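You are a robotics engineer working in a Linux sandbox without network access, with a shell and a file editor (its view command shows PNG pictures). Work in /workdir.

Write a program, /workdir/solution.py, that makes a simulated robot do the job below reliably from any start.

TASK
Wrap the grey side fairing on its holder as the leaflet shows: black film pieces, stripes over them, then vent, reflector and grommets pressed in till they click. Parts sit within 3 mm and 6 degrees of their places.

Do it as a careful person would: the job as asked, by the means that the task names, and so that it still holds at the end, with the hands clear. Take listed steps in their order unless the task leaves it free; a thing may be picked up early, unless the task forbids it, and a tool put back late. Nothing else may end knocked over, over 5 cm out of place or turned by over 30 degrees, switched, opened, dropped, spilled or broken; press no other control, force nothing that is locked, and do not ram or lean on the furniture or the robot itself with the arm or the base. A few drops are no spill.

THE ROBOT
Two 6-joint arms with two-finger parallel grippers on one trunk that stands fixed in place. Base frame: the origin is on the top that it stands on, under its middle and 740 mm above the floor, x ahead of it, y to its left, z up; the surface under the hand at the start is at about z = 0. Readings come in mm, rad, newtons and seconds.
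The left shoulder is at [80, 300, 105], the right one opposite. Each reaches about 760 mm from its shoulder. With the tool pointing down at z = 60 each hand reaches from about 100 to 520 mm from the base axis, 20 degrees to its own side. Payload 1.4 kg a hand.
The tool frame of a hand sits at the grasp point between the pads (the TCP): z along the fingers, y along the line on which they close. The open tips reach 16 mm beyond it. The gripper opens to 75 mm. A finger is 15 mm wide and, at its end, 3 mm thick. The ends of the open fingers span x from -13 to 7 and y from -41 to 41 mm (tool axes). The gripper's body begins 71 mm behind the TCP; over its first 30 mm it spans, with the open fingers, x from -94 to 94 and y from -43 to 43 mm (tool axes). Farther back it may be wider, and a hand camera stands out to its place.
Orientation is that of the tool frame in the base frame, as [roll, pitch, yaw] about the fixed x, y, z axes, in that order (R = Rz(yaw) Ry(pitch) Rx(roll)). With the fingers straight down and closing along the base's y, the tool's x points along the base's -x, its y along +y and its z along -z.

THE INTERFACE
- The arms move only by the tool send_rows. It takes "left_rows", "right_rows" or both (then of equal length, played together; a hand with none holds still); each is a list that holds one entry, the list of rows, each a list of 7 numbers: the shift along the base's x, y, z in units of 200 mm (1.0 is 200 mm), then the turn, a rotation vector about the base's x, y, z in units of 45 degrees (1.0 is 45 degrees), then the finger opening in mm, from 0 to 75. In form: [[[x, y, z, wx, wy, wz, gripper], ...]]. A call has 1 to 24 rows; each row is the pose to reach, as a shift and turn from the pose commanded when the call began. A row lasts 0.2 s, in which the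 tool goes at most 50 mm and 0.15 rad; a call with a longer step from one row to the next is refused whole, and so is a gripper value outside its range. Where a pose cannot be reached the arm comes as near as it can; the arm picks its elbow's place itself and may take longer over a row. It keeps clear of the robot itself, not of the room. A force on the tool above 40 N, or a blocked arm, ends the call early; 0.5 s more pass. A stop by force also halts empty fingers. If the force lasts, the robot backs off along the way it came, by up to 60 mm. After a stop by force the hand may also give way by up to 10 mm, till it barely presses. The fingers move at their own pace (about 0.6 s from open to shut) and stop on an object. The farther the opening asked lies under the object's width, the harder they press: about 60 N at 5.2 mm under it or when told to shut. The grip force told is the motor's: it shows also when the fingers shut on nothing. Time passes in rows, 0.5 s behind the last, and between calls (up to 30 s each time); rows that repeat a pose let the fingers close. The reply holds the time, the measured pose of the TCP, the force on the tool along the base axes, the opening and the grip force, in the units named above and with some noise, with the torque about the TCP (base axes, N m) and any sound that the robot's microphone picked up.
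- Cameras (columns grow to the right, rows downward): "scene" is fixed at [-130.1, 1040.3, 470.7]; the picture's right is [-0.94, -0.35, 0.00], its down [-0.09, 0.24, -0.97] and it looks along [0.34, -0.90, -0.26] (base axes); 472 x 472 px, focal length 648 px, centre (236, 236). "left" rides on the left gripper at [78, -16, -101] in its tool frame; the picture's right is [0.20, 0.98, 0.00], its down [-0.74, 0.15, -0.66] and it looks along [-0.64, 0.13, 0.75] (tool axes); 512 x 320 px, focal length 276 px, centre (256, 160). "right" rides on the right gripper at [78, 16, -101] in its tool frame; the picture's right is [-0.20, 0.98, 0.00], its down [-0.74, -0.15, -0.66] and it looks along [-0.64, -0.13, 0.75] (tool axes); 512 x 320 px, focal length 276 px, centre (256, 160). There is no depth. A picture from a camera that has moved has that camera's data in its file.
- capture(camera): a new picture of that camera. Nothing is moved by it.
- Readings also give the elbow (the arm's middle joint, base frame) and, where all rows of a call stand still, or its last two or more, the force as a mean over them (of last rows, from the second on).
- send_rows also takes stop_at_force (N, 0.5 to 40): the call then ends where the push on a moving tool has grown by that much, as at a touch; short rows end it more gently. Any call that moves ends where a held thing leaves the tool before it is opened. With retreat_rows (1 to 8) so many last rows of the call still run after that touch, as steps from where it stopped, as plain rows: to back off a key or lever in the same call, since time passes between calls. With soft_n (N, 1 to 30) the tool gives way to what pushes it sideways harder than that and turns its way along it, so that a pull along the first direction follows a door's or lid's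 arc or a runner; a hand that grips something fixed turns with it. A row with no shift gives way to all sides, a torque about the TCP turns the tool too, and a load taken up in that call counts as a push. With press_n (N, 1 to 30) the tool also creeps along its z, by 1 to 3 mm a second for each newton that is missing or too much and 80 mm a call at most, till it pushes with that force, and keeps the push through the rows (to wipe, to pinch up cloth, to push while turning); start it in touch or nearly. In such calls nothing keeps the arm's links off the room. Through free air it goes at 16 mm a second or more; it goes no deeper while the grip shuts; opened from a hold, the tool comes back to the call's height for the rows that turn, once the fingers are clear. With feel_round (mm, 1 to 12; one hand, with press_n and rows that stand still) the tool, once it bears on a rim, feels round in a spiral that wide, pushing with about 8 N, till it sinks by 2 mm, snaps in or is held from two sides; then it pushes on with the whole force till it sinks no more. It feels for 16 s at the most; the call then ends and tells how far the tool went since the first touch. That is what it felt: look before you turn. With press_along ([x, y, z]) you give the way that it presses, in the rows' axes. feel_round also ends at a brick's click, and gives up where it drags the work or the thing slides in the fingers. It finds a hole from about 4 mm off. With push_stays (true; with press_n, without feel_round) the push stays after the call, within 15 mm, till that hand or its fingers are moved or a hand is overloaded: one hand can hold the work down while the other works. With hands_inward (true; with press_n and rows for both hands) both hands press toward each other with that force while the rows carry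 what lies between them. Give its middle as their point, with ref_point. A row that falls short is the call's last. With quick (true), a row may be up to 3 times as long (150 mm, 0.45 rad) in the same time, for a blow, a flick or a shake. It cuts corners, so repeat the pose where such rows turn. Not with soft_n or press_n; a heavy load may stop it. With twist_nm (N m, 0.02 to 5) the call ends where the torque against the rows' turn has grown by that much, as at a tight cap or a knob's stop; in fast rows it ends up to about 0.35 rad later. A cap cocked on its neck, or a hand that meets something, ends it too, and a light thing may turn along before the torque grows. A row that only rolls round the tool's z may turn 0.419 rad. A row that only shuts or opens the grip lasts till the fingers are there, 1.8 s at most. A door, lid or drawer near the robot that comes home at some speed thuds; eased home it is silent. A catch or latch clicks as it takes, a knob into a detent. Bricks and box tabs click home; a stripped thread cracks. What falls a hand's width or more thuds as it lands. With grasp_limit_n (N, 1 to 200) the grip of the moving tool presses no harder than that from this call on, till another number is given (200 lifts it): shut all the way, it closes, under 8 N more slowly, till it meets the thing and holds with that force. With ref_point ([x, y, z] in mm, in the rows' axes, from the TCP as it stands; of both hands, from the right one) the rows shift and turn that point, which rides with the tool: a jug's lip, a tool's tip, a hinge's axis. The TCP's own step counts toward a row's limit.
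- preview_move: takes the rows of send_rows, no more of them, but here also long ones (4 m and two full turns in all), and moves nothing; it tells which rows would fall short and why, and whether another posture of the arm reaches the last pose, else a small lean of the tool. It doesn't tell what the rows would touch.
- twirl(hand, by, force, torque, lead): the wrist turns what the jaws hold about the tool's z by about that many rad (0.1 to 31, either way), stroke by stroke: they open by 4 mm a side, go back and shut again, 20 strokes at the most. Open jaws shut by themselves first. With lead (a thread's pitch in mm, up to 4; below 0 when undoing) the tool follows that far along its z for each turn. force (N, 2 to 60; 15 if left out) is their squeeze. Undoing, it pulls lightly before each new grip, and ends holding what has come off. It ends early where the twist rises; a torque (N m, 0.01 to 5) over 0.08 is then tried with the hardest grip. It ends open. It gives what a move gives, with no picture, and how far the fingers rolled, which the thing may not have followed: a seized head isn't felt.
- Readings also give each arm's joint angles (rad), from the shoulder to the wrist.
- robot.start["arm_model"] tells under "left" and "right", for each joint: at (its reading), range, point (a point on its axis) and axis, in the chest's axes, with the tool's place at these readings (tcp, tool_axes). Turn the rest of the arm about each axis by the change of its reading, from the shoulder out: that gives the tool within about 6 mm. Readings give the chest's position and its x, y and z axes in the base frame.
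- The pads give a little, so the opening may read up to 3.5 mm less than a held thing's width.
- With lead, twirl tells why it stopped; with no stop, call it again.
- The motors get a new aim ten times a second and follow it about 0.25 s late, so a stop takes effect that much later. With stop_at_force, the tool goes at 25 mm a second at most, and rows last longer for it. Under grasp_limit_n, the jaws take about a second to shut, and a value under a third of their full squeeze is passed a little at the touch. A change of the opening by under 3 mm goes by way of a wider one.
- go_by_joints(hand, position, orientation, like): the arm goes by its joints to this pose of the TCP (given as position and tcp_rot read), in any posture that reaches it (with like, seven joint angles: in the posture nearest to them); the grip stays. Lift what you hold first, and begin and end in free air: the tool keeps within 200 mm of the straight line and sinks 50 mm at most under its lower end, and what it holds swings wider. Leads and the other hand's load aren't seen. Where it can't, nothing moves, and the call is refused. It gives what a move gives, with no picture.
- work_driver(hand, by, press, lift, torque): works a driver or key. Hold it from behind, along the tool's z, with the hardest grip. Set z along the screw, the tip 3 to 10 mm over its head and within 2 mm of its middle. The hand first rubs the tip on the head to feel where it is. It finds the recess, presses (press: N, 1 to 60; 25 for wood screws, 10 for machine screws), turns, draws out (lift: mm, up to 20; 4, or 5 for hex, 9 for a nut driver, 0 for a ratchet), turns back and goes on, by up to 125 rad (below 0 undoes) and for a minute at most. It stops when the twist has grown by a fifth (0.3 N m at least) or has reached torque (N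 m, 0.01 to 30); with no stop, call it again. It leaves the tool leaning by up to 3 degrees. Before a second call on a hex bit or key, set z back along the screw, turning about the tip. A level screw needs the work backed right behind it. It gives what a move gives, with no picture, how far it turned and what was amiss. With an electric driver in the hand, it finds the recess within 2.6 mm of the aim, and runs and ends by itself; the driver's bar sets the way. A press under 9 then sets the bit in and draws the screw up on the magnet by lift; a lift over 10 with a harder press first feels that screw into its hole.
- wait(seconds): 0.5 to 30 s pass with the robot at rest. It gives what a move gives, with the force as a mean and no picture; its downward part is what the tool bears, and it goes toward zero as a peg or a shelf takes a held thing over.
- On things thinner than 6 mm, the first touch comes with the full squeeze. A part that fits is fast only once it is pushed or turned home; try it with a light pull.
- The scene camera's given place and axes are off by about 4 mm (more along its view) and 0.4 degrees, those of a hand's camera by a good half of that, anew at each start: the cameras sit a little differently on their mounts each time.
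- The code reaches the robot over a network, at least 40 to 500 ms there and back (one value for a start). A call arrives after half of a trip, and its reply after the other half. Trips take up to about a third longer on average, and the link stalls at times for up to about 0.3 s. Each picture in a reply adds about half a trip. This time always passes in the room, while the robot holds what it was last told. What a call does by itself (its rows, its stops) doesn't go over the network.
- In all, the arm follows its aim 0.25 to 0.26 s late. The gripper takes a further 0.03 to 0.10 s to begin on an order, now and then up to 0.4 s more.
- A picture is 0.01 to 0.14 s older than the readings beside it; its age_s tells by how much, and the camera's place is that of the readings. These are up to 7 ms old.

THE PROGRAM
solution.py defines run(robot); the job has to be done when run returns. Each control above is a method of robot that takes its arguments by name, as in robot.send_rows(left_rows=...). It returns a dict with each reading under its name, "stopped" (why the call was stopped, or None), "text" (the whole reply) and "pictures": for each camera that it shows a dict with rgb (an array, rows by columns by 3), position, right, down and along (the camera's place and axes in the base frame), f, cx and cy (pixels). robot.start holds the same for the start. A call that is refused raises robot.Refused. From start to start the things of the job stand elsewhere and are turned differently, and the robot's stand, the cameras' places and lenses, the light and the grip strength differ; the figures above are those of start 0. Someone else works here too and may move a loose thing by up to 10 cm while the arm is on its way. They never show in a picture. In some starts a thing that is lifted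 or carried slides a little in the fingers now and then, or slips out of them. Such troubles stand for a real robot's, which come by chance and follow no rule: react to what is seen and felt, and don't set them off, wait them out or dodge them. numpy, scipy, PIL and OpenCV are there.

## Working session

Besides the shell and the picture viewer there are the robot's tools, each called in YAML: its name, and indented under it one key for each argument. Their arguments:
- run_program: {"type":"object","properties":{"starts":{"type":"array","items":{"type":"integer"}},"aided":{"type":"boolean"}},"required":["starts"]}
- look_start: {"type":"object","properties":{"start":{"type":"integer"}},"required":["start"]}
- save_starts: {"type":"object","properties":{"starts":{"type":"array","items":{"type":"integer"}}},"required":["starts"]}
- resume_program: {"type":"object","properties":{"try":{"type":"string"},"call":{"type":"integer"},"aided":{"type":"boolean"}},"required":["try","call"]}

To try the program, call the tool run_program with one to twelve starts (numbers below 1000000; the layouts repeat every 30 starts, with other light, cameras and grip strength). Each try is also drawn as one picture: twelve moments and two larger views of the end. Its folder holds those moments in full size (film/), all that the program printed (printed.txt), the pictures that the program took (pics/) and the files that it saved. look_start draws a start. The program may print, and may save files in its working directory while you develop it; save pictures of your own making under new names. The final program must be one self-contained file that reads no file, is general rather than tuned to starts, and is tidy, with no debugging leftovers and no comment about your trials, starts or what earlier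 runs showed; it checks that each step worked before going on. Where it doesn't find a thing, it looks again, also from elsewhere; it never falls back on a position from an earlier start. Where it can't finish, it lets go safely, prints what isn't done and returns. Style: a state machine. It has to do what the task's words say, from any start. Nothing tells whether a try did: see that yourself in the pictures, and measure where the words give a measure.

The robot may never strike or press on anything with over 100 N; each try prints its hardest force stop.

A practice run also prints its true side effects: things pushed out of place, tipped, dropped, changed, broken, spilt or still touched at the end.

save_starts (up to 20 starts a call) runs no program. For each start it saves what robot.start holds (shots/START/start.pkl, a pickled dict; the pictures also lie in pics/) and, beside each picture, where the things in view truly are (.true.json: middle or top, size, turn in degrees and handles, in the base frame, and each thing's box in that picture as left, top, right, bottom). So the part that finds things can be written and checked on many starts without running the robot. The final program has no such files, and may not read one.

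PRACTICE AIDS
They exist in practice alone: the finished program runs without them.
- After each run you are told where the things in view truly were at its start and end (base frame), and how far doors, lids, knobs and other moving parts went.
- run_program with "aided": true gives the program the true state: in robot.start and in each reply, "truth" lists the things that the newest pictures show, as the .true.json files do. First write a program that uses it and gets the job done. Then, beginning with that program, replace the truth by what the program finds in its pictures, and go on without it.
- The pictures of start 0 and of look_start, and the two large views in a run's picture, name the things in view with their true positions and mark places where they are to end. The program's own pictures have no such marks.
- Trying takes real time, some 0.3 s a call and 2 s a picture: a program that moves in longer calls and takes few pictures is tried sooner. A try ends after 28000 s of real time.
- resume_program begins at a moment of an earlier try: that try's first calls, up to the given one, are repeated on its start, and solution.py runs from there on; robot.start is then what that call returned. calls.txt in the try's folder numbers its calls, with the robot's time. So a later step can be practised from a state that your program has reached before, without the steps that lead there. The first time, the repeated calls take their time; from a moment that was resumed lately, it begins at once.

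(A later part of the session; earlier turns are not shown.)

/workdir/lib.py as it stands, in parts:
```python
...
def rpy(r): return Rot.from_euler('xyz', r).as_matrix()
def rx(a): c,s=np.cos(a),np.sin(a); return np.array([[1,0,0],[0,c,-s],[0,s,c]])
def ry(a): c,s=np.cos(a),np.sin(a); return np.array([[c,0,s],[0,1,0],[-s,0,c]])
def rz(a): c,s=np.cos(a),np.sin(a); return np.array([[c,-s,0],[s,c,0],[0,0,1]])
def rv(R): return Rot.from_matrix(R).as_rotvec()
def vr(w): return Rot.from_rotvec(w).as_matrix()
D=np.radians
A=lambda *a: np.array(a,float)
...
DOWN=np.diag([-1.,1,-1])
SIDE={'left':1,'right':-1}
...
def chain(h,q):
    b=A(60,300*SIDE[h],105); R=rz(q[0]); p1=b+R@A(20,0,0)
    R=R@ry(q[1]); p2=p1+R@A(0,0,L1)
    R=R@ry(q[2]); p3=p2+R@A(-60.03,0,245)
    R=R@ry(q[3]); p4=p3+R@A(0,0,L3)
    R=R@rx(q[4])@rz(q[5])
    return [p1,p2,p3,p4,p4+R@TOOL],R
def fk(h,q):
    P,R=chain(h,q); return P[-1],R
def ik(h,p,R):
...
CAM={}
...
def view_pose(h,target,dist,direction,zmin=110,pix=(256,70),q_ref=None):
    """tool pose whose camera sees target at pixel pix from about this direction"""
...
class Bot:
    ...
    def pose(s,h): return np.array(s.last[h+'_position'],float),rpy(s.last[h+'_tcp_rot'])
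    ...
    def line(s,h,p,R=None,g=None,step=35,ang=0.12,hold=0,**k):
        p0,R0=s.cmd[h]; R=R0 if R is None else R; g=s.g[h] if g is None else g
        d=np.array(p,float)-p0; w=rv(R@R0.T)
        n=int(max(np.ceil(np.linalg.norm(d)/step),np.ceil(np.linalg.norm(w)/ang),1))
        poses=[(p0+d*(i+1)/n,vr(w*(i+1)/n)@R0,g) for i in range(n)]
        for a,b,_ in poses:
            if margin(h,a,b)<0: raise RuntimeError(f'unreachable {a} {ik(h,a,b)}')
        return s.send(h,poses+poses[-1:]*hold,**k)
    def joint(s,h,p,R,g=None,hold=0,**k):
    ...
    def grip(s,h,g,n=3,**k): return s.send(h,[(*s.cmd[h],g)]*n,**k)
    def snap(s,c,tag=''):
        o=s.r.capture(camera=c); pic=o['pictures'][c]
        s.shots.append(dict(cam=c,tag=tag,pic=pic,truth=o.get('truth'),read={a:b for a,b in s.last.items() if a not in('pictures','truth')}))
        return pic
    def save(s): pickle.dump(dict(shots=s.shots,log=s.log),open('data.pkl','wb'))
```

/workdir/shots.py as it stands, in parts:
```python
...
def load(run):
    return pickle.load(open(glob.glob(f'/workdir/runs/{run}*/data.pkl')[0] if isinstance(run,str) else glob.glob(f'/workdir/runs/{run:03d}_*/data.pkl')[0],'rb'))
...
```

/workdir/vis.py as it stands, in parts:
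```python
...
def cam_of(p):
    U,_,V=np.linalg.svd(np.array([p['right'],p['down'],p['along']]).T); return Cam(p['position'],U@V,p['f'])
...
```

View /workdir/v/m.png

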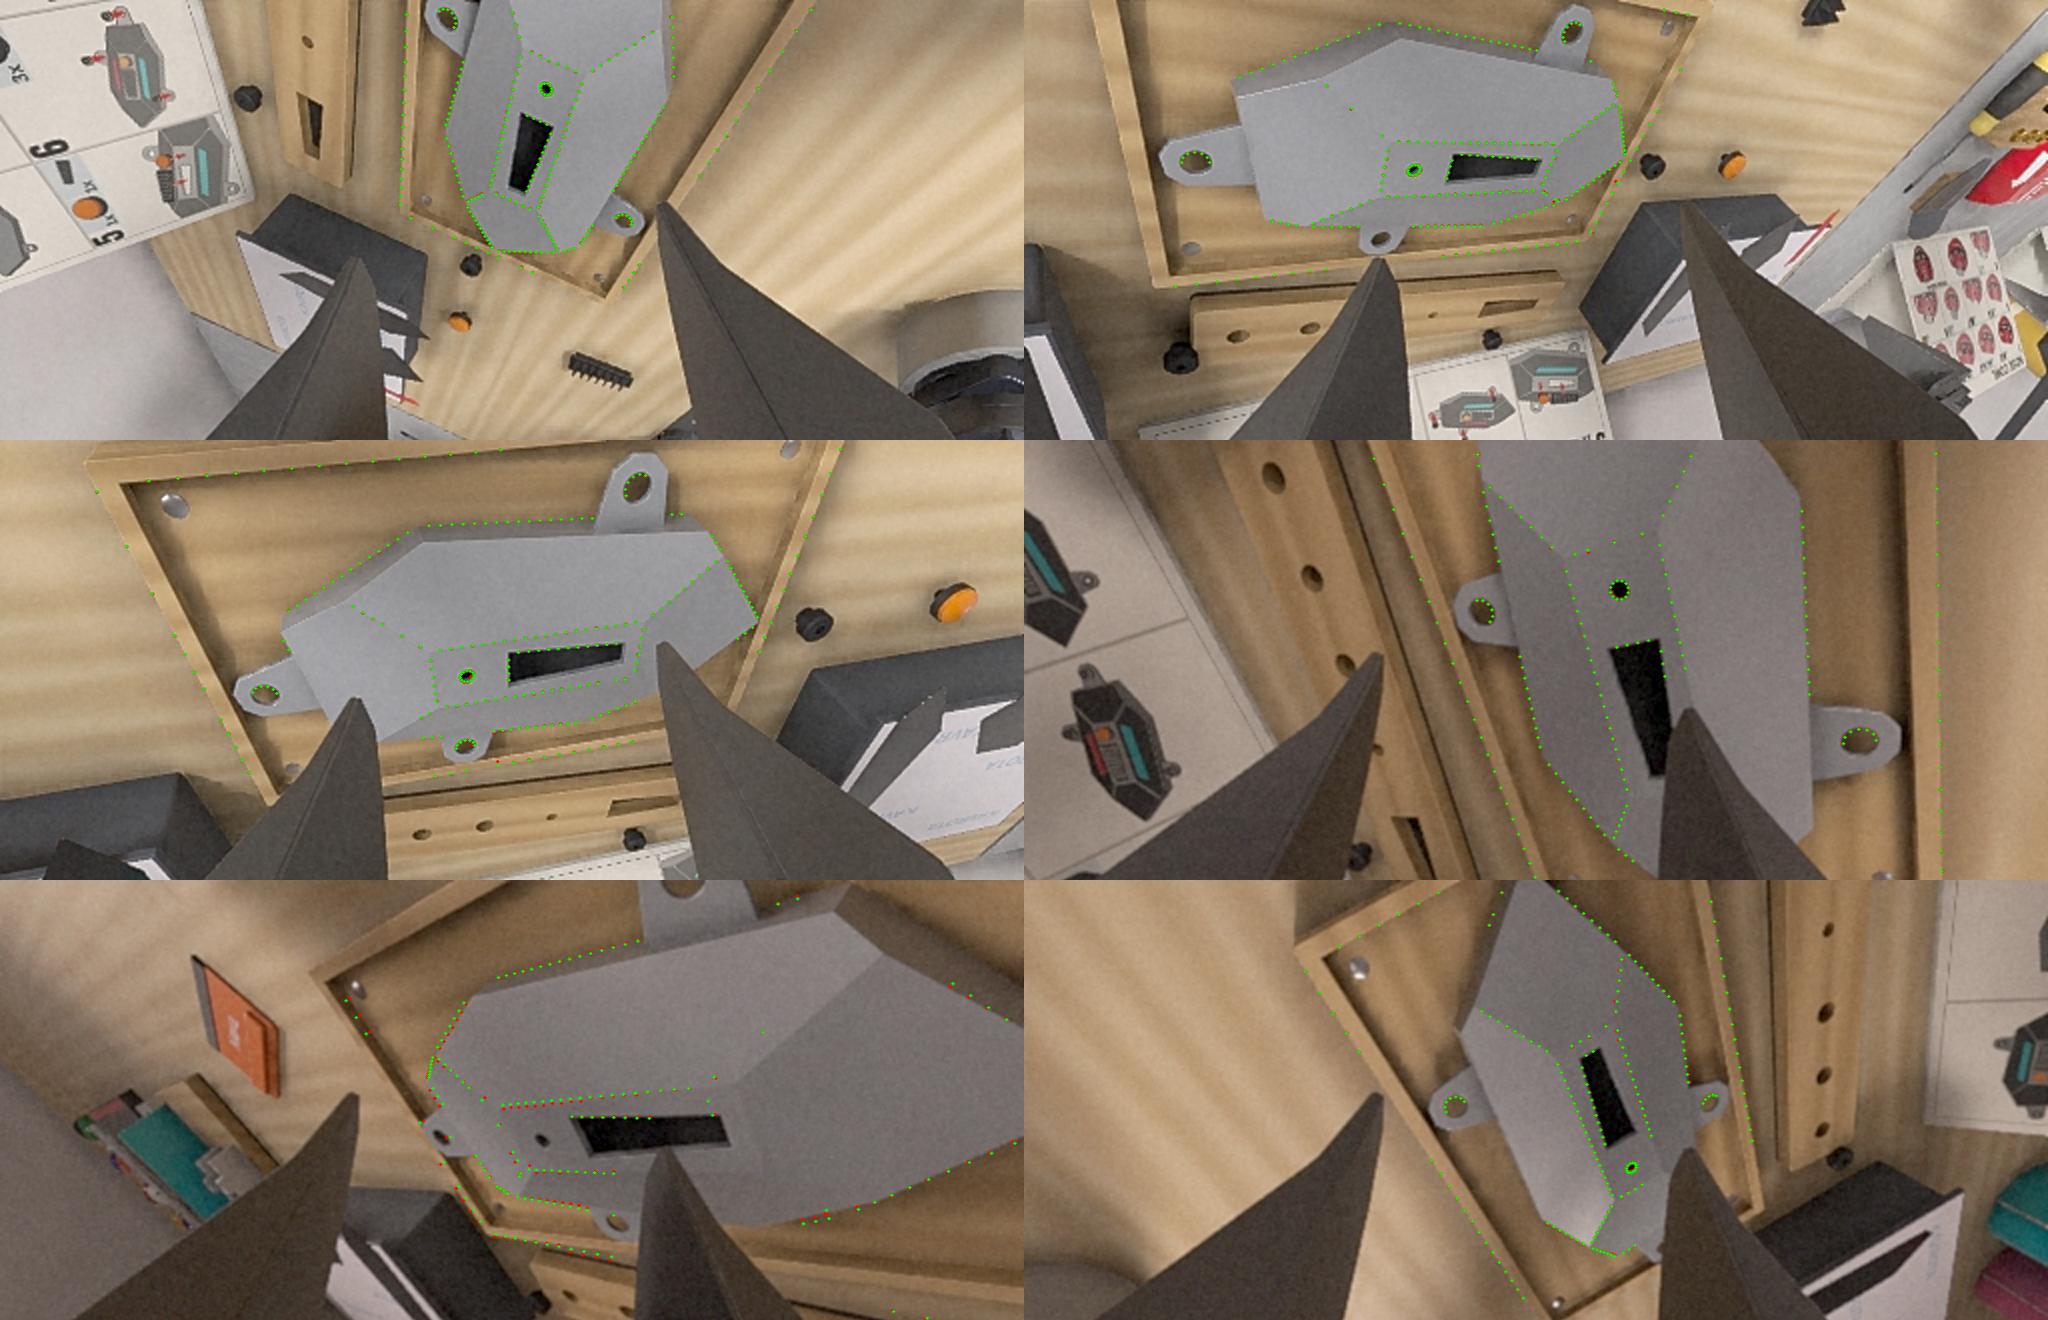

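```bash
cd /workdir; cat > kin1.py <<'E'
from vis import *; from shots import *
from scipy.optimize import least_squares
RF=rz(-np.pi/2); PF=A(318,-41,0)
P,cams,use=pickle.load(open('ba1.pkl','rb'))
S=[s for s in load(7)['shots'] if s['tag']=='fair']
def axes(h,q):
    Pp,R=chain(h,q); R0=rz(q[0]); y=R0[:,1]; R3=R0@ry(q[1]+q[2]+q[3])
    return [A(0,0,1),y,y,y,R3[:,0],R[:,2]],[A(60,300*SIDE[h],0),Pp[0],Pp[1],Pp[2],Pp[3],Pp[3]],Pp,R
def torques(h,q):
    ax,org,Pp,R=axes(h,q)
    m=[(1.4,(Pp[0]+Pp[1])/2,1),(1.0,(Pp[1]+Pp[2])/2,2),(0.45,(Pp[2]+Pp[3])/2,3),(0.4,Pp[3],4),(0.7,Pp[3]+R@A(15,0,70),5)]
    return np.array([sum(ax[j]@np.cross((c-org[j])/1000,A(0,0,-9.81*w)) for w,c,l in m if l>=j) for j in range(6)])
if __name__=='__main__':
  for h in SIDE:
    idx=[i for i in use if S[i]['cam']==h]
    data=[]
    for i in idx:
        r=S[i]['read']; p=A(*r[h+'_position']); R=rpy(r[h+'_tcp_rot']); g=cam_of(S[i]['pic'])
        data.append((ik(h,p,R),R.T@(g.c-p),R.T@g.R,RF@cams[i].c+PF,RF@cams[i].R))
    pc=np.mean([d[1] for d in data],0); Rc=Rot.from_matrix([d[2] for d in data]).mean().as_matrix()
    print(h,'mount',pc,np.std([d[1] for d in data],0),np.degrees(rv(Rc@CAM[h][1].T)))
    for name,w in (('offs',A(*[1]*6,*[0]*6,*[1]*6,*[0]*6,*[0]*6)),('offs+flex',A(*[1]*6,*[1]*6,*[1]*6,*[0]*6,*[0]*6)),('+base',A(*[1]*24,*[0]*6)),('+gain',A(*[1]*30))):
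        def res(x,show=False):
            x=x*w; out=[]
            for q,_,_,c,R in data:
                p,Q=fk(h,q+D(x[:6])+D(x[6:12])*torques(h,q)+x[24:30]*q/100); Q2=vr(D(x[21:24]))
                b=A(60,300*SIDE[h],0); p=b+Q2@(p-b)+x[18:21]; Q=Q2@Q
                cc=p+Q@(pc+x[12:15]); RR=Q@vr(D(x[15:18]))@Rc
                # error of a point at the fairing as seen
                e=RR@R.T@(A(318,-41,30)-c)+cc-A(318,-41,30)
                out.append(np.r_[e,np.degrees(rv(RR@R.T))*2])
            if show: return np.array(out)
            return np.r_[np.ravel(out),x[:6]*.05,x[6:12]*.1,x[12:15]*.15,x[15:18]*1,x[18:21]*.1,x[21:24]*.5,x[24:]*.1]
        r=least_squares(res,np.zeros(30)); e=res(r.x,True)
        print(' ',name,'rms',e.std(0)*A(1,1,1,.5,.5,.5),'x',(r.x*w).reshape(-1,6).round(2).tolist())
E
python3 kin1.py
```

```text
left mount [ 77.8  -16.15 -99.55] [0.42 0.73 0.33] [-0.03 -0.   -0.21]
  offs rms [0.57 0.57 0.6  0.16 0.13 0.1 ] x [[0.17, 0.4, 0.24, 0.05, -0.6, -1.51], [-0.0, 0.0, 0.0, 0.0, 0.0, 0.0], [0.06, -0.42, 1.37, -0.24, -0.19, 0.02], [0.0, 0.0, 0.0, 0.0, 0.0, 0.0], [0.0, 0.0, 0.0, 0.0, 0.0, 0.0]]
  offs+flex rms [0.56 0.55 0.58 0.14 0.12 0.1 ] x [[0.2, 0.33, -0.16, 0.05, -0.58, -1.47], [0.0, 0.01, 0.06, 0.28, 0.2, 0.25], [0.01, -0.5, 1.89, -0.23, -0.14, 0.02], [0.0, 0.0, 0.0, 0.0, 0.0, 0.0], [0.0, 0.0, 0.0, 0.0, 0.0, 0.0]]
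  +base rms [0.49 0.42 0.5  0.13 0.11 0.1 ] x [[-0.03, -0.71, -0.24, 0.17, -0.32, -1.82], [-0.0, 0.04, 0.16, 0.1, 0.26, -0.31], [0.01, -0.11, 0.65, -0.18, -0.18, 0.0], [4.15, 0.37, -1.02, 0.59, -0.2, -0.0], [0.0, 0.0, 0.0, -0.0, -0.0, 0.0]]
  +gain rms [0.48 0.43 0.46 0.13 0.1  0.1 ] x [[-0.31, -0.55, -0.73, -0.4, -0.31, -1.84], [-0.0, 0.06, 0.33, 0.11, 0.91, -0.94], [0.14, -0.14, -0.09, -0.19, -0.16, 0.0], [3.82, 1.22, -0.04, 0.6, -0.23, -0.0], [-0.52, -0.61, -0.31, 0.28, 0.52, 0.05]]
right mount [  78.34   15.68 -100.49] [0.82 0.56 0.42] [0.03 0.02 0.14]
  offs rms [1.36 0.88 1.26 0.19 0.27 0.22] x [[1.32, 0.68, 0.08, 0.36, 3.46, -5.87], [0.0, -0.0, 0.0, 0.0, 0.0, 0.0], [-2.21, 2.56, 0.71, 0.19, -0.06, -0.15], [-0.0, 0.0, 0.0, 0.0, 0.0, 0.0], [0.0, 0.0, 0.0, 0.0, 0.0, 0.0]]
  offs+flex rms [1.   0.92 0.55 0.26 0.3  0.23] x [[1.27, 1.55, -0.34, 0.56, 3.38, -5.87], [0.0, -0.1, -0.01, 0.37, -0.01, -0.49], [-1.41, 2.78, 1.34, 0.29, -0.14, -0.16], [0.0, 0.0, 0.0, 0.0, 0.0, 0.0], [0.0, 0.0, 0.0, 0.0, 0.0, 0.0]]
  +base rms [0.58 0.43 0.3  0.11 0.1  0.14] x [[1.36, -0.06, 4.05, -0.06, 3.01, -5.56], [-0.0, 0.04, -0.43, 0.89, 1.42, 1.42], [-1.02, 0.96, -1.09, -0.13, -0.19, -0.07], [8.63, 5.28, 0.01, -0.2, -1.41, 0.01], [-0.0, 0.0, 0.0, -0.0, 0.0, 0.0]]
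  +gain rms [0.56 0.44 0.31 0.1  0.09 0.13] x [[1.66, 0.63, 3.13, 0.78, 3.02, -5.52], [0.0, -0.03, -0.35, 0.59, 1.35, 1.48], [-1.03, 0.94, -1.53, -0.14, -0.21, -0.07], [8.16, 4.31, -1.92, -0.21, -1.41, 0.02], [-0.55, 0.61, -0.12, -0.57, -0.07, 0.11]]
```

```bash
cd /workdir; cat > cal3.py <<'E'
from vis import *
from kin1 import torques
X3={'left':A(-0.03,-0.71,-0.24,0.17,-0.32,-1.82,0,.04,.16,.1,.26,-.31,.01,-.11,.65,-.18,-.18,0,4.15,.37,-1.02,.59,-.2,0),
'right':A(1.36,-.06,4.05,-.06,3.01,-5.56,0,.04,-.43,.89,1.42,1.42,-1.02,.96,-1.09,-.13,-.19,-.07,8.63,5.28,0,-.2,-1.41,0)}
def true_pose(h,p,R):
    x=X3[h]; q=ik(h,p,R); p,Q=fk(h,q+D(x[:6])+D(x[6:12])*torques(h,q)); Q2=vr(D(x[21:24])); b=A(60,300*SIDE[h],0)
    return b+Q2@(p-b)+x[18:21],Q2@Q
def read_pose(h,p,R):
    a,B=np.array(p,float),R
    for _ in range(6):
        tp,tR=true_pose(h,a,B); a=a+p-tp; B=R@tR.T@B
    return a,B
def pinch(h,yaw,pitch,roll=0):
    z=A(np.cos(pitch),0,-np.sin(pitch)); y=-SIDE[h]*A(np.sin(pitch),0,np.cos(pitch))
    return rz(yaw)@rx(roll)@np.array([np.cross(y,z),y,z]).T
class TBot(Bot):
    def tip(s,h):
        p,R=true_pose(h,*s.pose(h)); return p+R[:,2]*16,R
    def to(s,h,tip,R,mode='line',fix=0,**k):
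        p,Q=read_pose(h,np.array(tip,float)-R[:,2]*16,R)
        o=getattr(s,mode)(h,p,Q,**k)
        for _ in range(fix):
            e=p-s.pose(h)[0]
            if np.linalg.norm(e)>0.7: o=s.line(h,s.cmd[h][0]+e)
        return o
    def look(s,h,t,d,di,zmin=110,pix=(256,70),g=None):
        p,R=view_pose(h,t,d,di,zmin=zmin,pix=pix); s.joint(h,p,R,g=g,verbose=False)
E
cat > solution.py <<'E'
import sys; sys.path.insert(0,'/workdir')
from cal3 import *
def run(robot):
    b=TBot(robot)
    try:
        for h in SIDE:
            p,R=b.pose(h); b.line(h,p+A(0,0,70),ry(D(-15))@R)
        b.joint('left',A(330,50,190),ry(D(-15))@DOWN)
        b.look('left',(380,-255,85),215,(0.15,-1,-0.3),zmin=75)
        h='right'; R=pinch(h,0,D(40)); tab=A(366,-253,70.5)
        b.to(h,tab+A(-40,0,70),R,'joint',g=30)
        b.to(h,tab+A(-45,0,0),R,fix=1)
        def both(t):
            b.snap('left',t); S=b.snap('right',t); print(t,b.tip(h)[0],[(x['centre'],x['yaw'],x['tilt'],x['size'],x['foot_top_z']) for x in b.shots[-1]['truth'] if 'long' in x['name']])
        both('pre')
        b.to(h,tab,R,fix=1,step=10); both('at')
        b.grip(h,12); both('half')
        b.grip(h,0,4); both('shut')
        for dz in (10,25,45,70,110):
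            b.to(h,tab+A(dz*0.15,0,dz),R,step=5); both(f'up{dz}')
        b.to(h,tab+A(-30,0,110),pinch(h,0,D(20)),step=10); both('flat')
    finally: b.save()
E
python3 -c "
from cal3 import *
for z in (0,70,110):
  for ph in (20,30,40):
    R=pinch('right',0,D(ph)); print(z,ph,np.degrees(ik('right',A(321,-253,70+z)-16*R[:,2],R)))
print(view_pose('left',(380,-255,85),215,(0.15,-1,-0.3),zmin=75))"
```

```text
0 20 [  1.92 -71.22 182.35  -1.12   1.8   90.66]
0 30 [  1.67 -60.9  172.7    8.21   1.44  90.83]
0 40 [  1.42 -50.89 163.04  17.85   1.08  90.91]
70 20 [  1.92 -70.87 166.4   14.48   1.8   90.66]
70 30 [  1.67 -60.92 156.75  24.19   1.44  90.83]
70 40 [  1.42 -51.03 147.12  33.93   1.08  90.91]
110 20 [  1.92 -67.67 157.12  20.55   1.8   90.66]
110 30 [  1.67 -58.35 147.27  31.09   1.44  90.83]
110 40 [  1.42 -48.84 137.44  41.41   1.08  90.91]
(array([ 346.08, -179.27,  135.28]), array([[ 0.66,  0.65,  0.37],
       [ 0.63, -0.2 , -0.75],
       [-0.41,  0.73, -0.54]]))
```

run_program:
  starts: [3]
  aided: true

```text
start 3: the program crashed; ended at 0 s after 0 calls; force stops 0; side effects: none; picture: runs/008_start3/film.png
truly, at the start (base frame, mm): long black film piece middle [434.0, -257.0, 70.0], turned 180.0 degrees; teal vinyl stripe middle [402.0, -413.0, 70.0], turned 180.0 degrees; tapered black film piece middle [429.0, 196.0, 70.0], turned 0.0 degrees; red vinyl stripe middle [391.0, 354.0, 70.0], turned 0.0 degrees; pointed black film piece middle [390.0, 277.0, 70.0], turned 0.0 degrees; short black film piece middle [380.0, -337.0, 70.0], turned 180.0 degrees; black vent grille middle [193.0, 224.0, 10.0], turned 10.0 degrees; orange reflector middle [343.0, 241.0, 10.0], turned 175.0 degrees; rubber grommet middle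 [345.0, 146.0, 9.0], turned 39.0 degrees; rubber grommet middle [547.0, 66.0, 9.0], turned -1.0 degrees; rubber grommet middle [481.0, -183.0, 16.0], turned -51.0 degrees; liner block middle [459.0, 270.0, 35.0], turned -90.0 degrees; liner block middle [459.0, -330.0, 35.0], turned -90.0 degrees; orange felt squeegee middle [237.0, -358.0, 5.0], turned -59.0 degrees; stepped side panel middle [394.0, -520.0, 64.0], turned -90.0 degrees; grey side fairing middle [318.0, -41.0, 27.0], turned -90.0 degrees
truly, at the end (base frame, mm): long black film piece middle [434.0, -257.0, 70.0], turned 180.0 degrees; teal vinyl stripe middle [402.0, -413.0, 70.0], turned 180.0 degrees; tapered black film piece middle [429.0, 196.0, 70.0], turned 0.0 degrees; red vinyl stripe middle [391.0, 354.0, 70.0], turned 0.0 degrees; pointed black film piece middle [390.0, 277.0, 70.0], turned 0.0 degrees; short black film piece middle [380.0, -337.0, 70.0], turned 180.0 degrees; black vent grille middle [193.0, 224.0, 10.0], turned 10.0 degrees; orange reflector middle [343.0, 241.0, 10.0], turned 175.0 degrees; rubber grommet middle [345.0, 146.0, 9.0], turned 39.0 degrees; rubber grommet middle [547.0, 66.0, 9.0], turned -1.0 degrees; rubber grommet middle [481.0, -183.0, 16.0], turned -51.0 degrees; liner block middle [459.0, 270.0, 35.0], turned -90.0 degrees; liner block middle [459.0, -330.0, 35.0], turned -90.0 degrees; orange felt squeegee middle [237.0, -358.0, 5.0], turned -59.0 degrees; stepped side panel middle [394.0, -520.0, 64.0], turned -90.0 degrees; grey side fairing middle [318.0, -41.0, 27.0], turned -90.0 degrees
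Traceback (most recent call last):
  File "solution.py", line 2, in <module>
    from cal3 import *
  File "/workdir/cal3.py", line 2, in <module>
    from kin1 import torques
  File "/workdir/kin1.py", line 4, in <module>
    P,cams,use=pickle.load(open('ba1.pkl','rb'))
                           ~~~~^^^^^^^^^^^^^^^^
FileNotFoundError: [Errno 2] No such file or directory: 'ba1.pkl'
```

```bash
cd /workdir; python3 - <<'E'
s=open('kin1.py').read()
a=s.index("P,cams,use=");b=s.index("def axes")
blk=s[a:b]; s=s[:a]+s[b:]
s=s.replace("if __name__=='__main__':\n","if __name__=='__main__':\n"+''.join('  '+l+'\n' for l in blk.strip().split('\n')))
open('kin1.py','w').write(s)
E
sed -i "s/b.look('left',(380,-255,85),215,(0.15,-1,-0.3),zmin=75)/b.look('left',(390,-255,100),270,(0.1,-1,-0.3),zmin=75,pix=(256,110))/" solution.py; python3 -c "
from cal3 import *
print(view_pose('left',(390,-255,100),270,(0.1,-1,-0.3),zmin=75,pix=(256,110)))"
```

```text
(array([ 367.15, -123.99,  153.81]), array([[ 0.59,  0.72,  0.37],
       [ 0.7 , -0.23, -0.67],
       [-0.4 ,  0.66, -0.64]]))
```

run_program:
  starts: [3]
  aided: true

```text
start 3: the program ran to its end; ended at 38 s after 37 calls; force stops 0; side effects: wp front is still touched; picture: runs/009_start3/film.png
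truly, at the start (base frame, mm): long black film piece middle [434.0, -257.0, 70.0], turned 180.0 degrees; teal vinyl stripe middle [402.0, -413.0, 70.0], turned 180.0 degrees; tapered black film piece middle [429.0, 196.0, 70.0], turned 0.0 degrees; red vinyl stripe middle [391.0, 354.0, 70.0], turned 0.0 degrees; pointed black film piece middle [390.0, 277.0, 70.0], turned 0.0 degrees; short black film piece middle [380.0, -337.0, 70.0], turned 180.0 degrees; black vent grille middle [193.0, 224.0, 10.0], turned 10.0 degrees; orange reflector middle [343.0, 241.0, 10.0], turned 175.0 degrees; rubber grommet middle [345.0, 146.0, 9.0], turned 39.0 degrees; rubber grommet middle [547.0, 66.0, 9.0], turned -1.0 degrees; rubber grommet middle [481.0, -183.0, 16.0], turned -51.0 degrees; liner block middle [459.0, 270.0, 35.0], turned -90.0 degrees; liner block middle [459.0, -330.0, 35.0], turned -90.0 degrees; orange felt squeegee middle [237.0, -358.0, 5.0], turned -59.0 degrees; stepped side panel middle [394.0, -520.0, 64.0], turned -90.0 degrees; grey side fairing middle [318.0, -41.0, 27.0], turned -90.0 degrees
truly, at the end (base frame, mm): long black film piece middle [381.0, -259.0, 128.0], turned 177.0 degrees; teal vinyl stripe middle [404.0, -412.0, 70.0], turned 179.0 degrees; tapered black film piece middle [429.0, 196.0, 70.0], turned 0.0 degrees; red vinyl stripe middle [391.0, 354.0, 70.0], turned 0.0 degrees; pointed black film piece middle [390.0, 277.0, 70.0], turned 0.0 degrees; short black film piece middle [384.0, -335.0, 70.0], turned 179.0 degrees; black vent grille middle [193.0, 224.0, 10.0], turned 10.0 degrees; orange reflector middle [343.0, 241.0, 10.0], turned 175.0 degrees; rubber grommet middle [345.0, 146.0, 9.0], turned 39.0 degrees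; rubber grommet middle [547.0, 66.0, 9.0], turned -1.0 degrees; rubber grommet middle [481.0, -183.0, 16.0], turned -51.0 degrees; grey side fairing middle [318.0, -41.0, 27.0], turned -90.0 degrees; fittings board middle [481.0, -31.0, 8.0], turned -95.0 degrees; liner block middle [463.0, -329.0, 35.0], turned -91.0 degrees; orange felt squeegee middle [237.0, -358.0, 5.0], turned -59.0 degrees; stepped side panel middle [394.0, -520.0, 64.0], turned -90.0 degrees
 cmd [ 316.26 -256.21  163.33] err [-1.46  0.31 -0.73] [-0.2   0.35  0.45] F [ 2.2 -0.5  1.6] g 30.3 0.2 
13.8 right cmd [ 310.97 -255.87   93.4 ] err [-1.47 -1.03  1.8 ] [-0.09  0.16  0.03] F [0.7 0.4 1.4] g 30.3 0.1 
14.8 right cmd [ 312.43 -254.85   91.6 ] err [-1.03 -0.25  2.  ] [-0.1   0.1   0.13] F [-1.8 -0.9  0.6] g 30.3 0.1 
pre [ 321.38 -252.25   70.71] [([434.0, -257.0, 70.0], 180.0, 0, [166.0, 42.0, 0.0], [70.0, 71.0])]
17.2 right cmd [ 357.78 -256.98   93.02] err [-1.68  0.58 -2.82] [-0.09  0.61 -0.11] F [-0.3  0.2  0.4] g 30.3 0.1 
18.1 right cmd [ 359.46 -257.56   95.83] err [-0.16  0.66 -0.93] [-0.05  0.21  0.01] F [-2.3  0.9 -1.8] g 30.3 0.4 
at [ 367.45 -252.9    72.42] [([434.0, -257.0, 70.0], 180.0, 0, [166.0, 42.0, 0.0], [70.0, 71.0])]
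20.4 right cmd [ 359.46 -257.56   95.83] err [-4.16  1.46 -5.53] [0.23 1.45 0.27] F [-0.1  0.3 -0.8] g 12.4 0.2 
half [ 363.07 -252.09   67.57] [([435.0, -256.0, 71.0], 180.0, 0, [166.0, 42.0, 0.0], [69.0, 72.0])]
22.9 right cmd [ 359.46 -257.56   95.83] err [0.54 2.76 4.47] [ 0.53 -1.07  0.67] F [-0.9  0.8  0.4] g 0.0 49.7 
shut [ 368.69 -250.46   77.93] [([442.0, -255.0, 77.0], 179.0, 1, [166.0, 42.0, 0.0], [67.0, 88.0])]
24.7 right cmd [ 359.09 -257.04  102.84] err [ 0.01  1.84 -1.04] [ 0.45 -0.13  0.61] F [ 0.3  0.  -1.3] g 0.0 49.5 
up10 [ 367.54 -250.92   79.38] [([441.0, -256.0, 78.0], 179.0, 1, [166.0, 42.0, 0.0], [67.0, 89.0])]
26.7 right cmd [ 361.15 -257.13  117.61] err [-0.15  1.63 -1.71] [ 0.57 -0.06  0.51] F [-0.7  1.6  0.9] g 0.0 49.4 
up25 [ 369.62 -251.12   93.69] [([442.0, -256.0, 87.0], 179.0, 7, [166.0, 42.0, 0.0], [70.0, 103.0])]
28.9 right cmd [ 364.02 -257.25  137.4 ] err [ 0.28  2.25 -1.2 ] [ 0.39 -0.31  0.6 ] F [ 2.1 -0.1 -0.1] g 0.0 49.5 
up45 [ 373.14 -250.54  114.27] [([441.0, -257.0, 97.0], 179.0, 17, [166.0, 42.0, 0.0], [70.0, 124.0])]
31.6 right cmd [ 367.74 -257.42  162.23] err [-0.44  1.42 -2.03] [0.29 0.02 0.52] F [-0.1  0.1 -3.2] g 0.0 49.8 
up70 [ 376.08 -251.42  138.4 ] [([438.0, -258.0, 108.0], 178.0, 36, [166.0, 42.0, 0.0], [70.0, 147.0])]
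34.8 right cmd [ 373.88 -257.69  202.15] err [-0.68  0.49 -1.95] [ 0.05 -0.24  0.15] F [-0.6  0.4 -1.1] g 0.0 49.9 
up110 [ 381.93 -252.49  178.56] [([430.0, -259.0, 128.0], 177.0, 57, [166.0, 42.0, 0.0], [69.0, 188.0])]
37.4 right cmd [ 319.62 -256.52  199.88] err [ 0.38 -0.08 -1.18] [0.07 0.55 0.39] F [1.  1.3 0.5] g 0.0 48.9 
flat [ 336.24 -252.94  179.2 ] [([382.0, -259.0, 128.0], 177.0, 59, [166.0, 42.0, 0.0], [69.0, 187.0])]
```

```bash
cd /workdir; python3 shots.py 9 0:20:2 -c 3 -s 1.2 -r -o m1; python3 shots.py 9 1:20:2 -c 4 -s 0.9
```

```text
(no output)
```

View /workdir/v/m1.png

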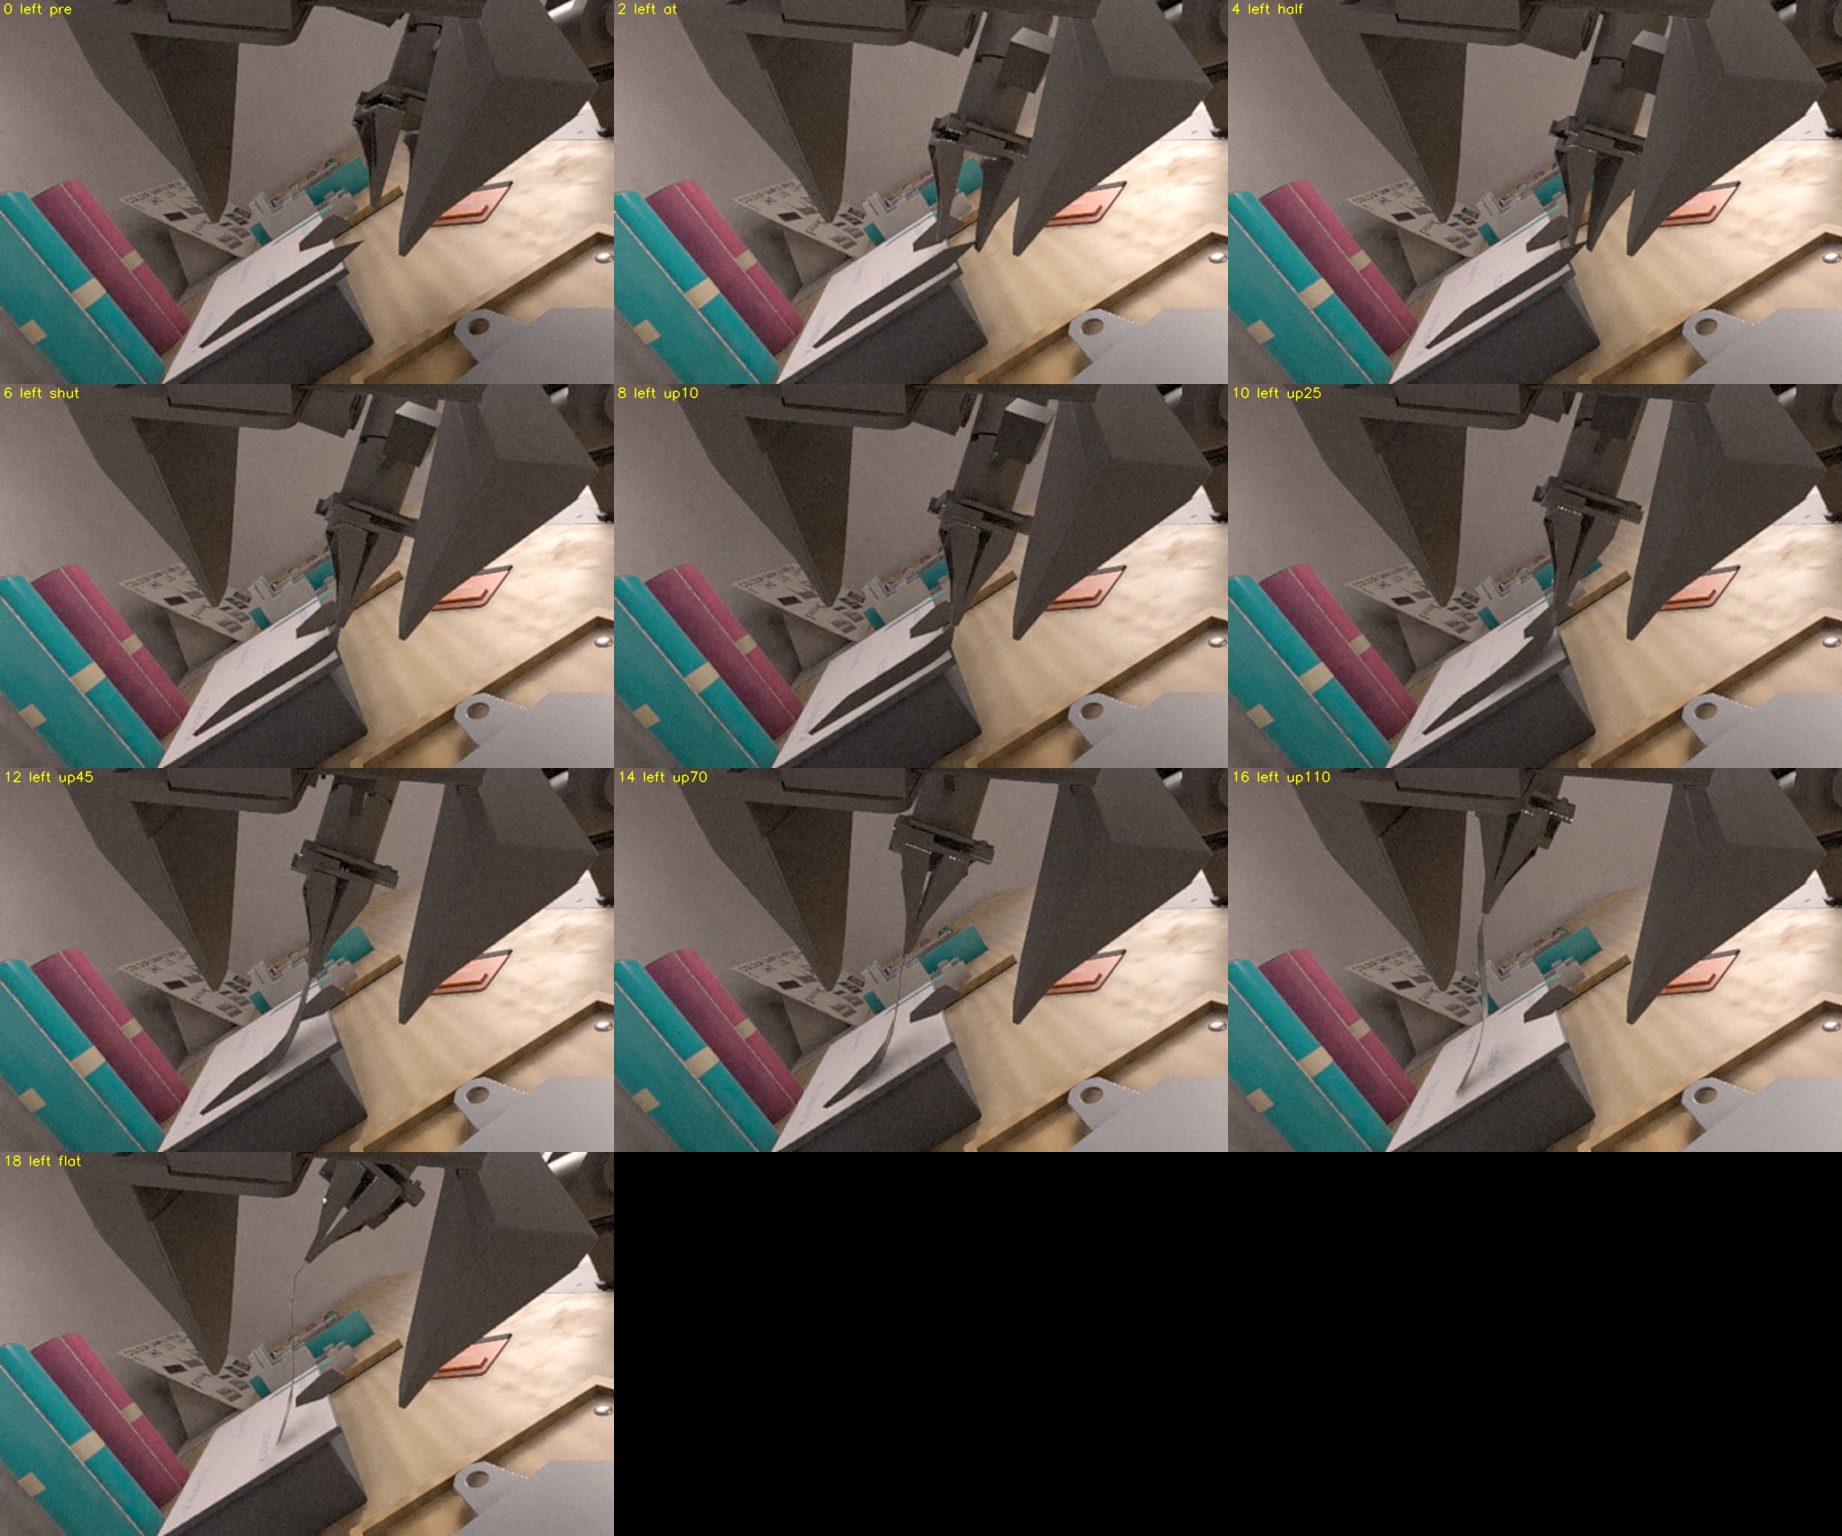

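View /workdir/v/m.png

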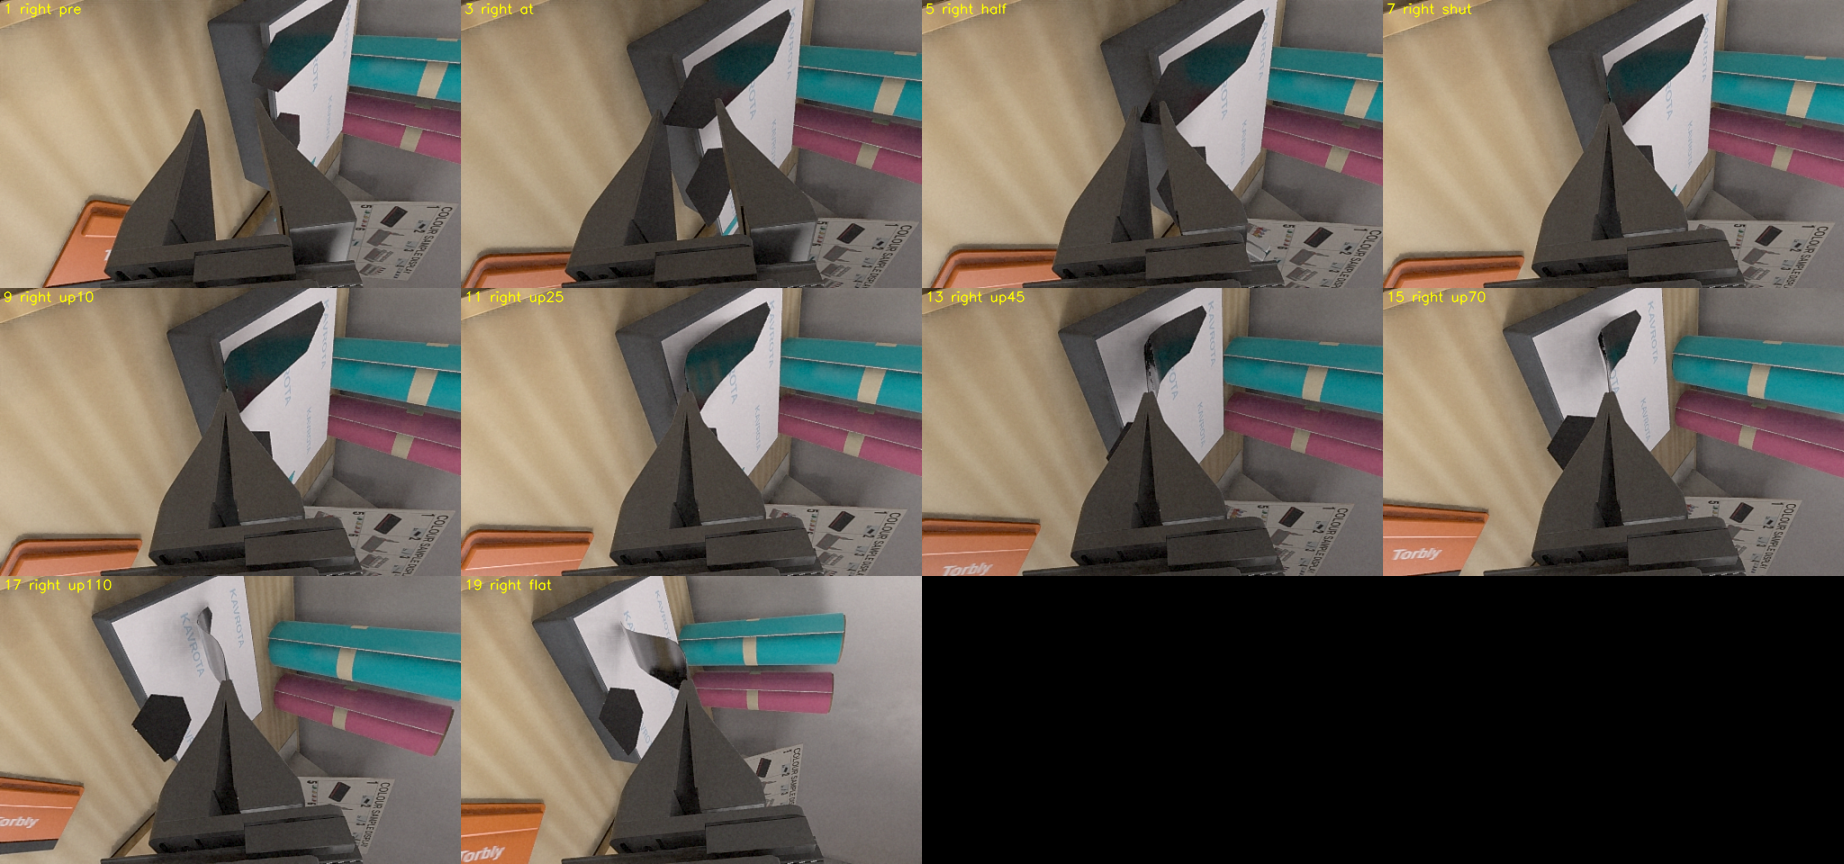

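```bash
cd /workdir; cat > solution.py <<'E'
import sys; sys.path.insert(0,'/workdir')
from cal3 import *
def W(x,y,z): return A(318+y,-41-x,z)
def run(robot):
    b=TBot(robot)
    try:
        for h in SIDE:
            p,R=b.pose(h); b.line(h,p+A(0,0,70),ry(D(-15))@R)
        h='right'; R=pinch(h,0,D(40)); tab=A(368,-253,71)
        b.to(h,tab+A(-40,0,70),R,'joint',g=30)
        b.to(h,tab+A(-45,0,0),R)
        print('hold tests')
        for i in range(3): b.grip(h,30,1)
        for i in range(2): b.grip(h,30,4)
        o=robot.wait(seconds=2); b.last=o; print(b.pose(h)[0]-b.cmd[h][0],o['text'])
        b.grip(h,12,1); b.grip(h,12,1); b.grip(h,0,1); b.grip(h,0,1); b.grip(h,30,1); b.grip(h,12,3); b.grip(h,0,3); b.grip(h,20,3)
        print('small steps')
        for d in [(0,0,1)]*5+[(0,0,-1)]*5+[(1,0,0)]*4+[(0,1,0)]*4+[(-2,-2,0)]*2:
            b.line(h,b.cmd[h][0]+d)
        def both(t,own=True):
            b.snap('left',t)
            if own: b.snap('right',t)
            print(t,b.tip(h)[0],[(x['centre'],x['yaw'],x['tilt'],x['foot_top_z']) for x in b.shots[-1]['truth'] if 'long' in x['name']])
        b.to(h,tab,R,step=10,g=20)
        b.grip(h,0,1)
        b.to(h,tab+A(5,0,120),R,step=12)
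        b.to(h,tab+A(-30,20,160),R,step=20)
        b.joint('left',A(330,120,190),ry(D(-15))@DOWN)
        b.look('left',W(-10,-35,45),230,(0.6,-0.5,-0.6),zmin=110,pix=(256,80))
        Rp=pinch(h,D(90),D(40),D(-18.8))
        print(Rp)
        b.to(h,W(10,-38.5,200),Rp,'joint'); both('hover')
        for x,z in ((10,170),(10,150),(20,130),(40,100),(55,70),(62,55),(75,55),(60,50),(60,40)):
            b.to(h,W(x,-38.5-(z-34)*.1,z),Rp,step=6); both(f'x{x}z{z}')
        b.grip(h,14,1); both('open')
        b.to(h,W(90,-38.5,42),Rp,step=6); both('out')
        b.to(h,W(110,-38.5,100),Rp); both('away')
    finally: b.save()
E
python3 -c "
from cal3 import *
print(pinch('right',D(90),D(40),D(-18.8)),np.degrees(ik('right',A(280,-115,45),pinch('right',D(90),D(40),D(-18.8)))))
print(view_pose('left',(283,-31,45),230,(0.6,-0.5,-0.6),zmin=110,pix=(256,80)))"
```

```text
[[-0.95 -0.25  0.21]
 [ 0.    0.64  0.77]
 [-0.32  0.73 -0.61]] [ 14.23  -7.05 145.71   8.74 -43.76  18.8 ]
(array([237.05,  16.23, 131.83]), array([[-0.68,  0.67,  0.3 ],
       [ 0.56,  0.74, -0.37],
       [-0.47, -0.09, -0.88]]))
```

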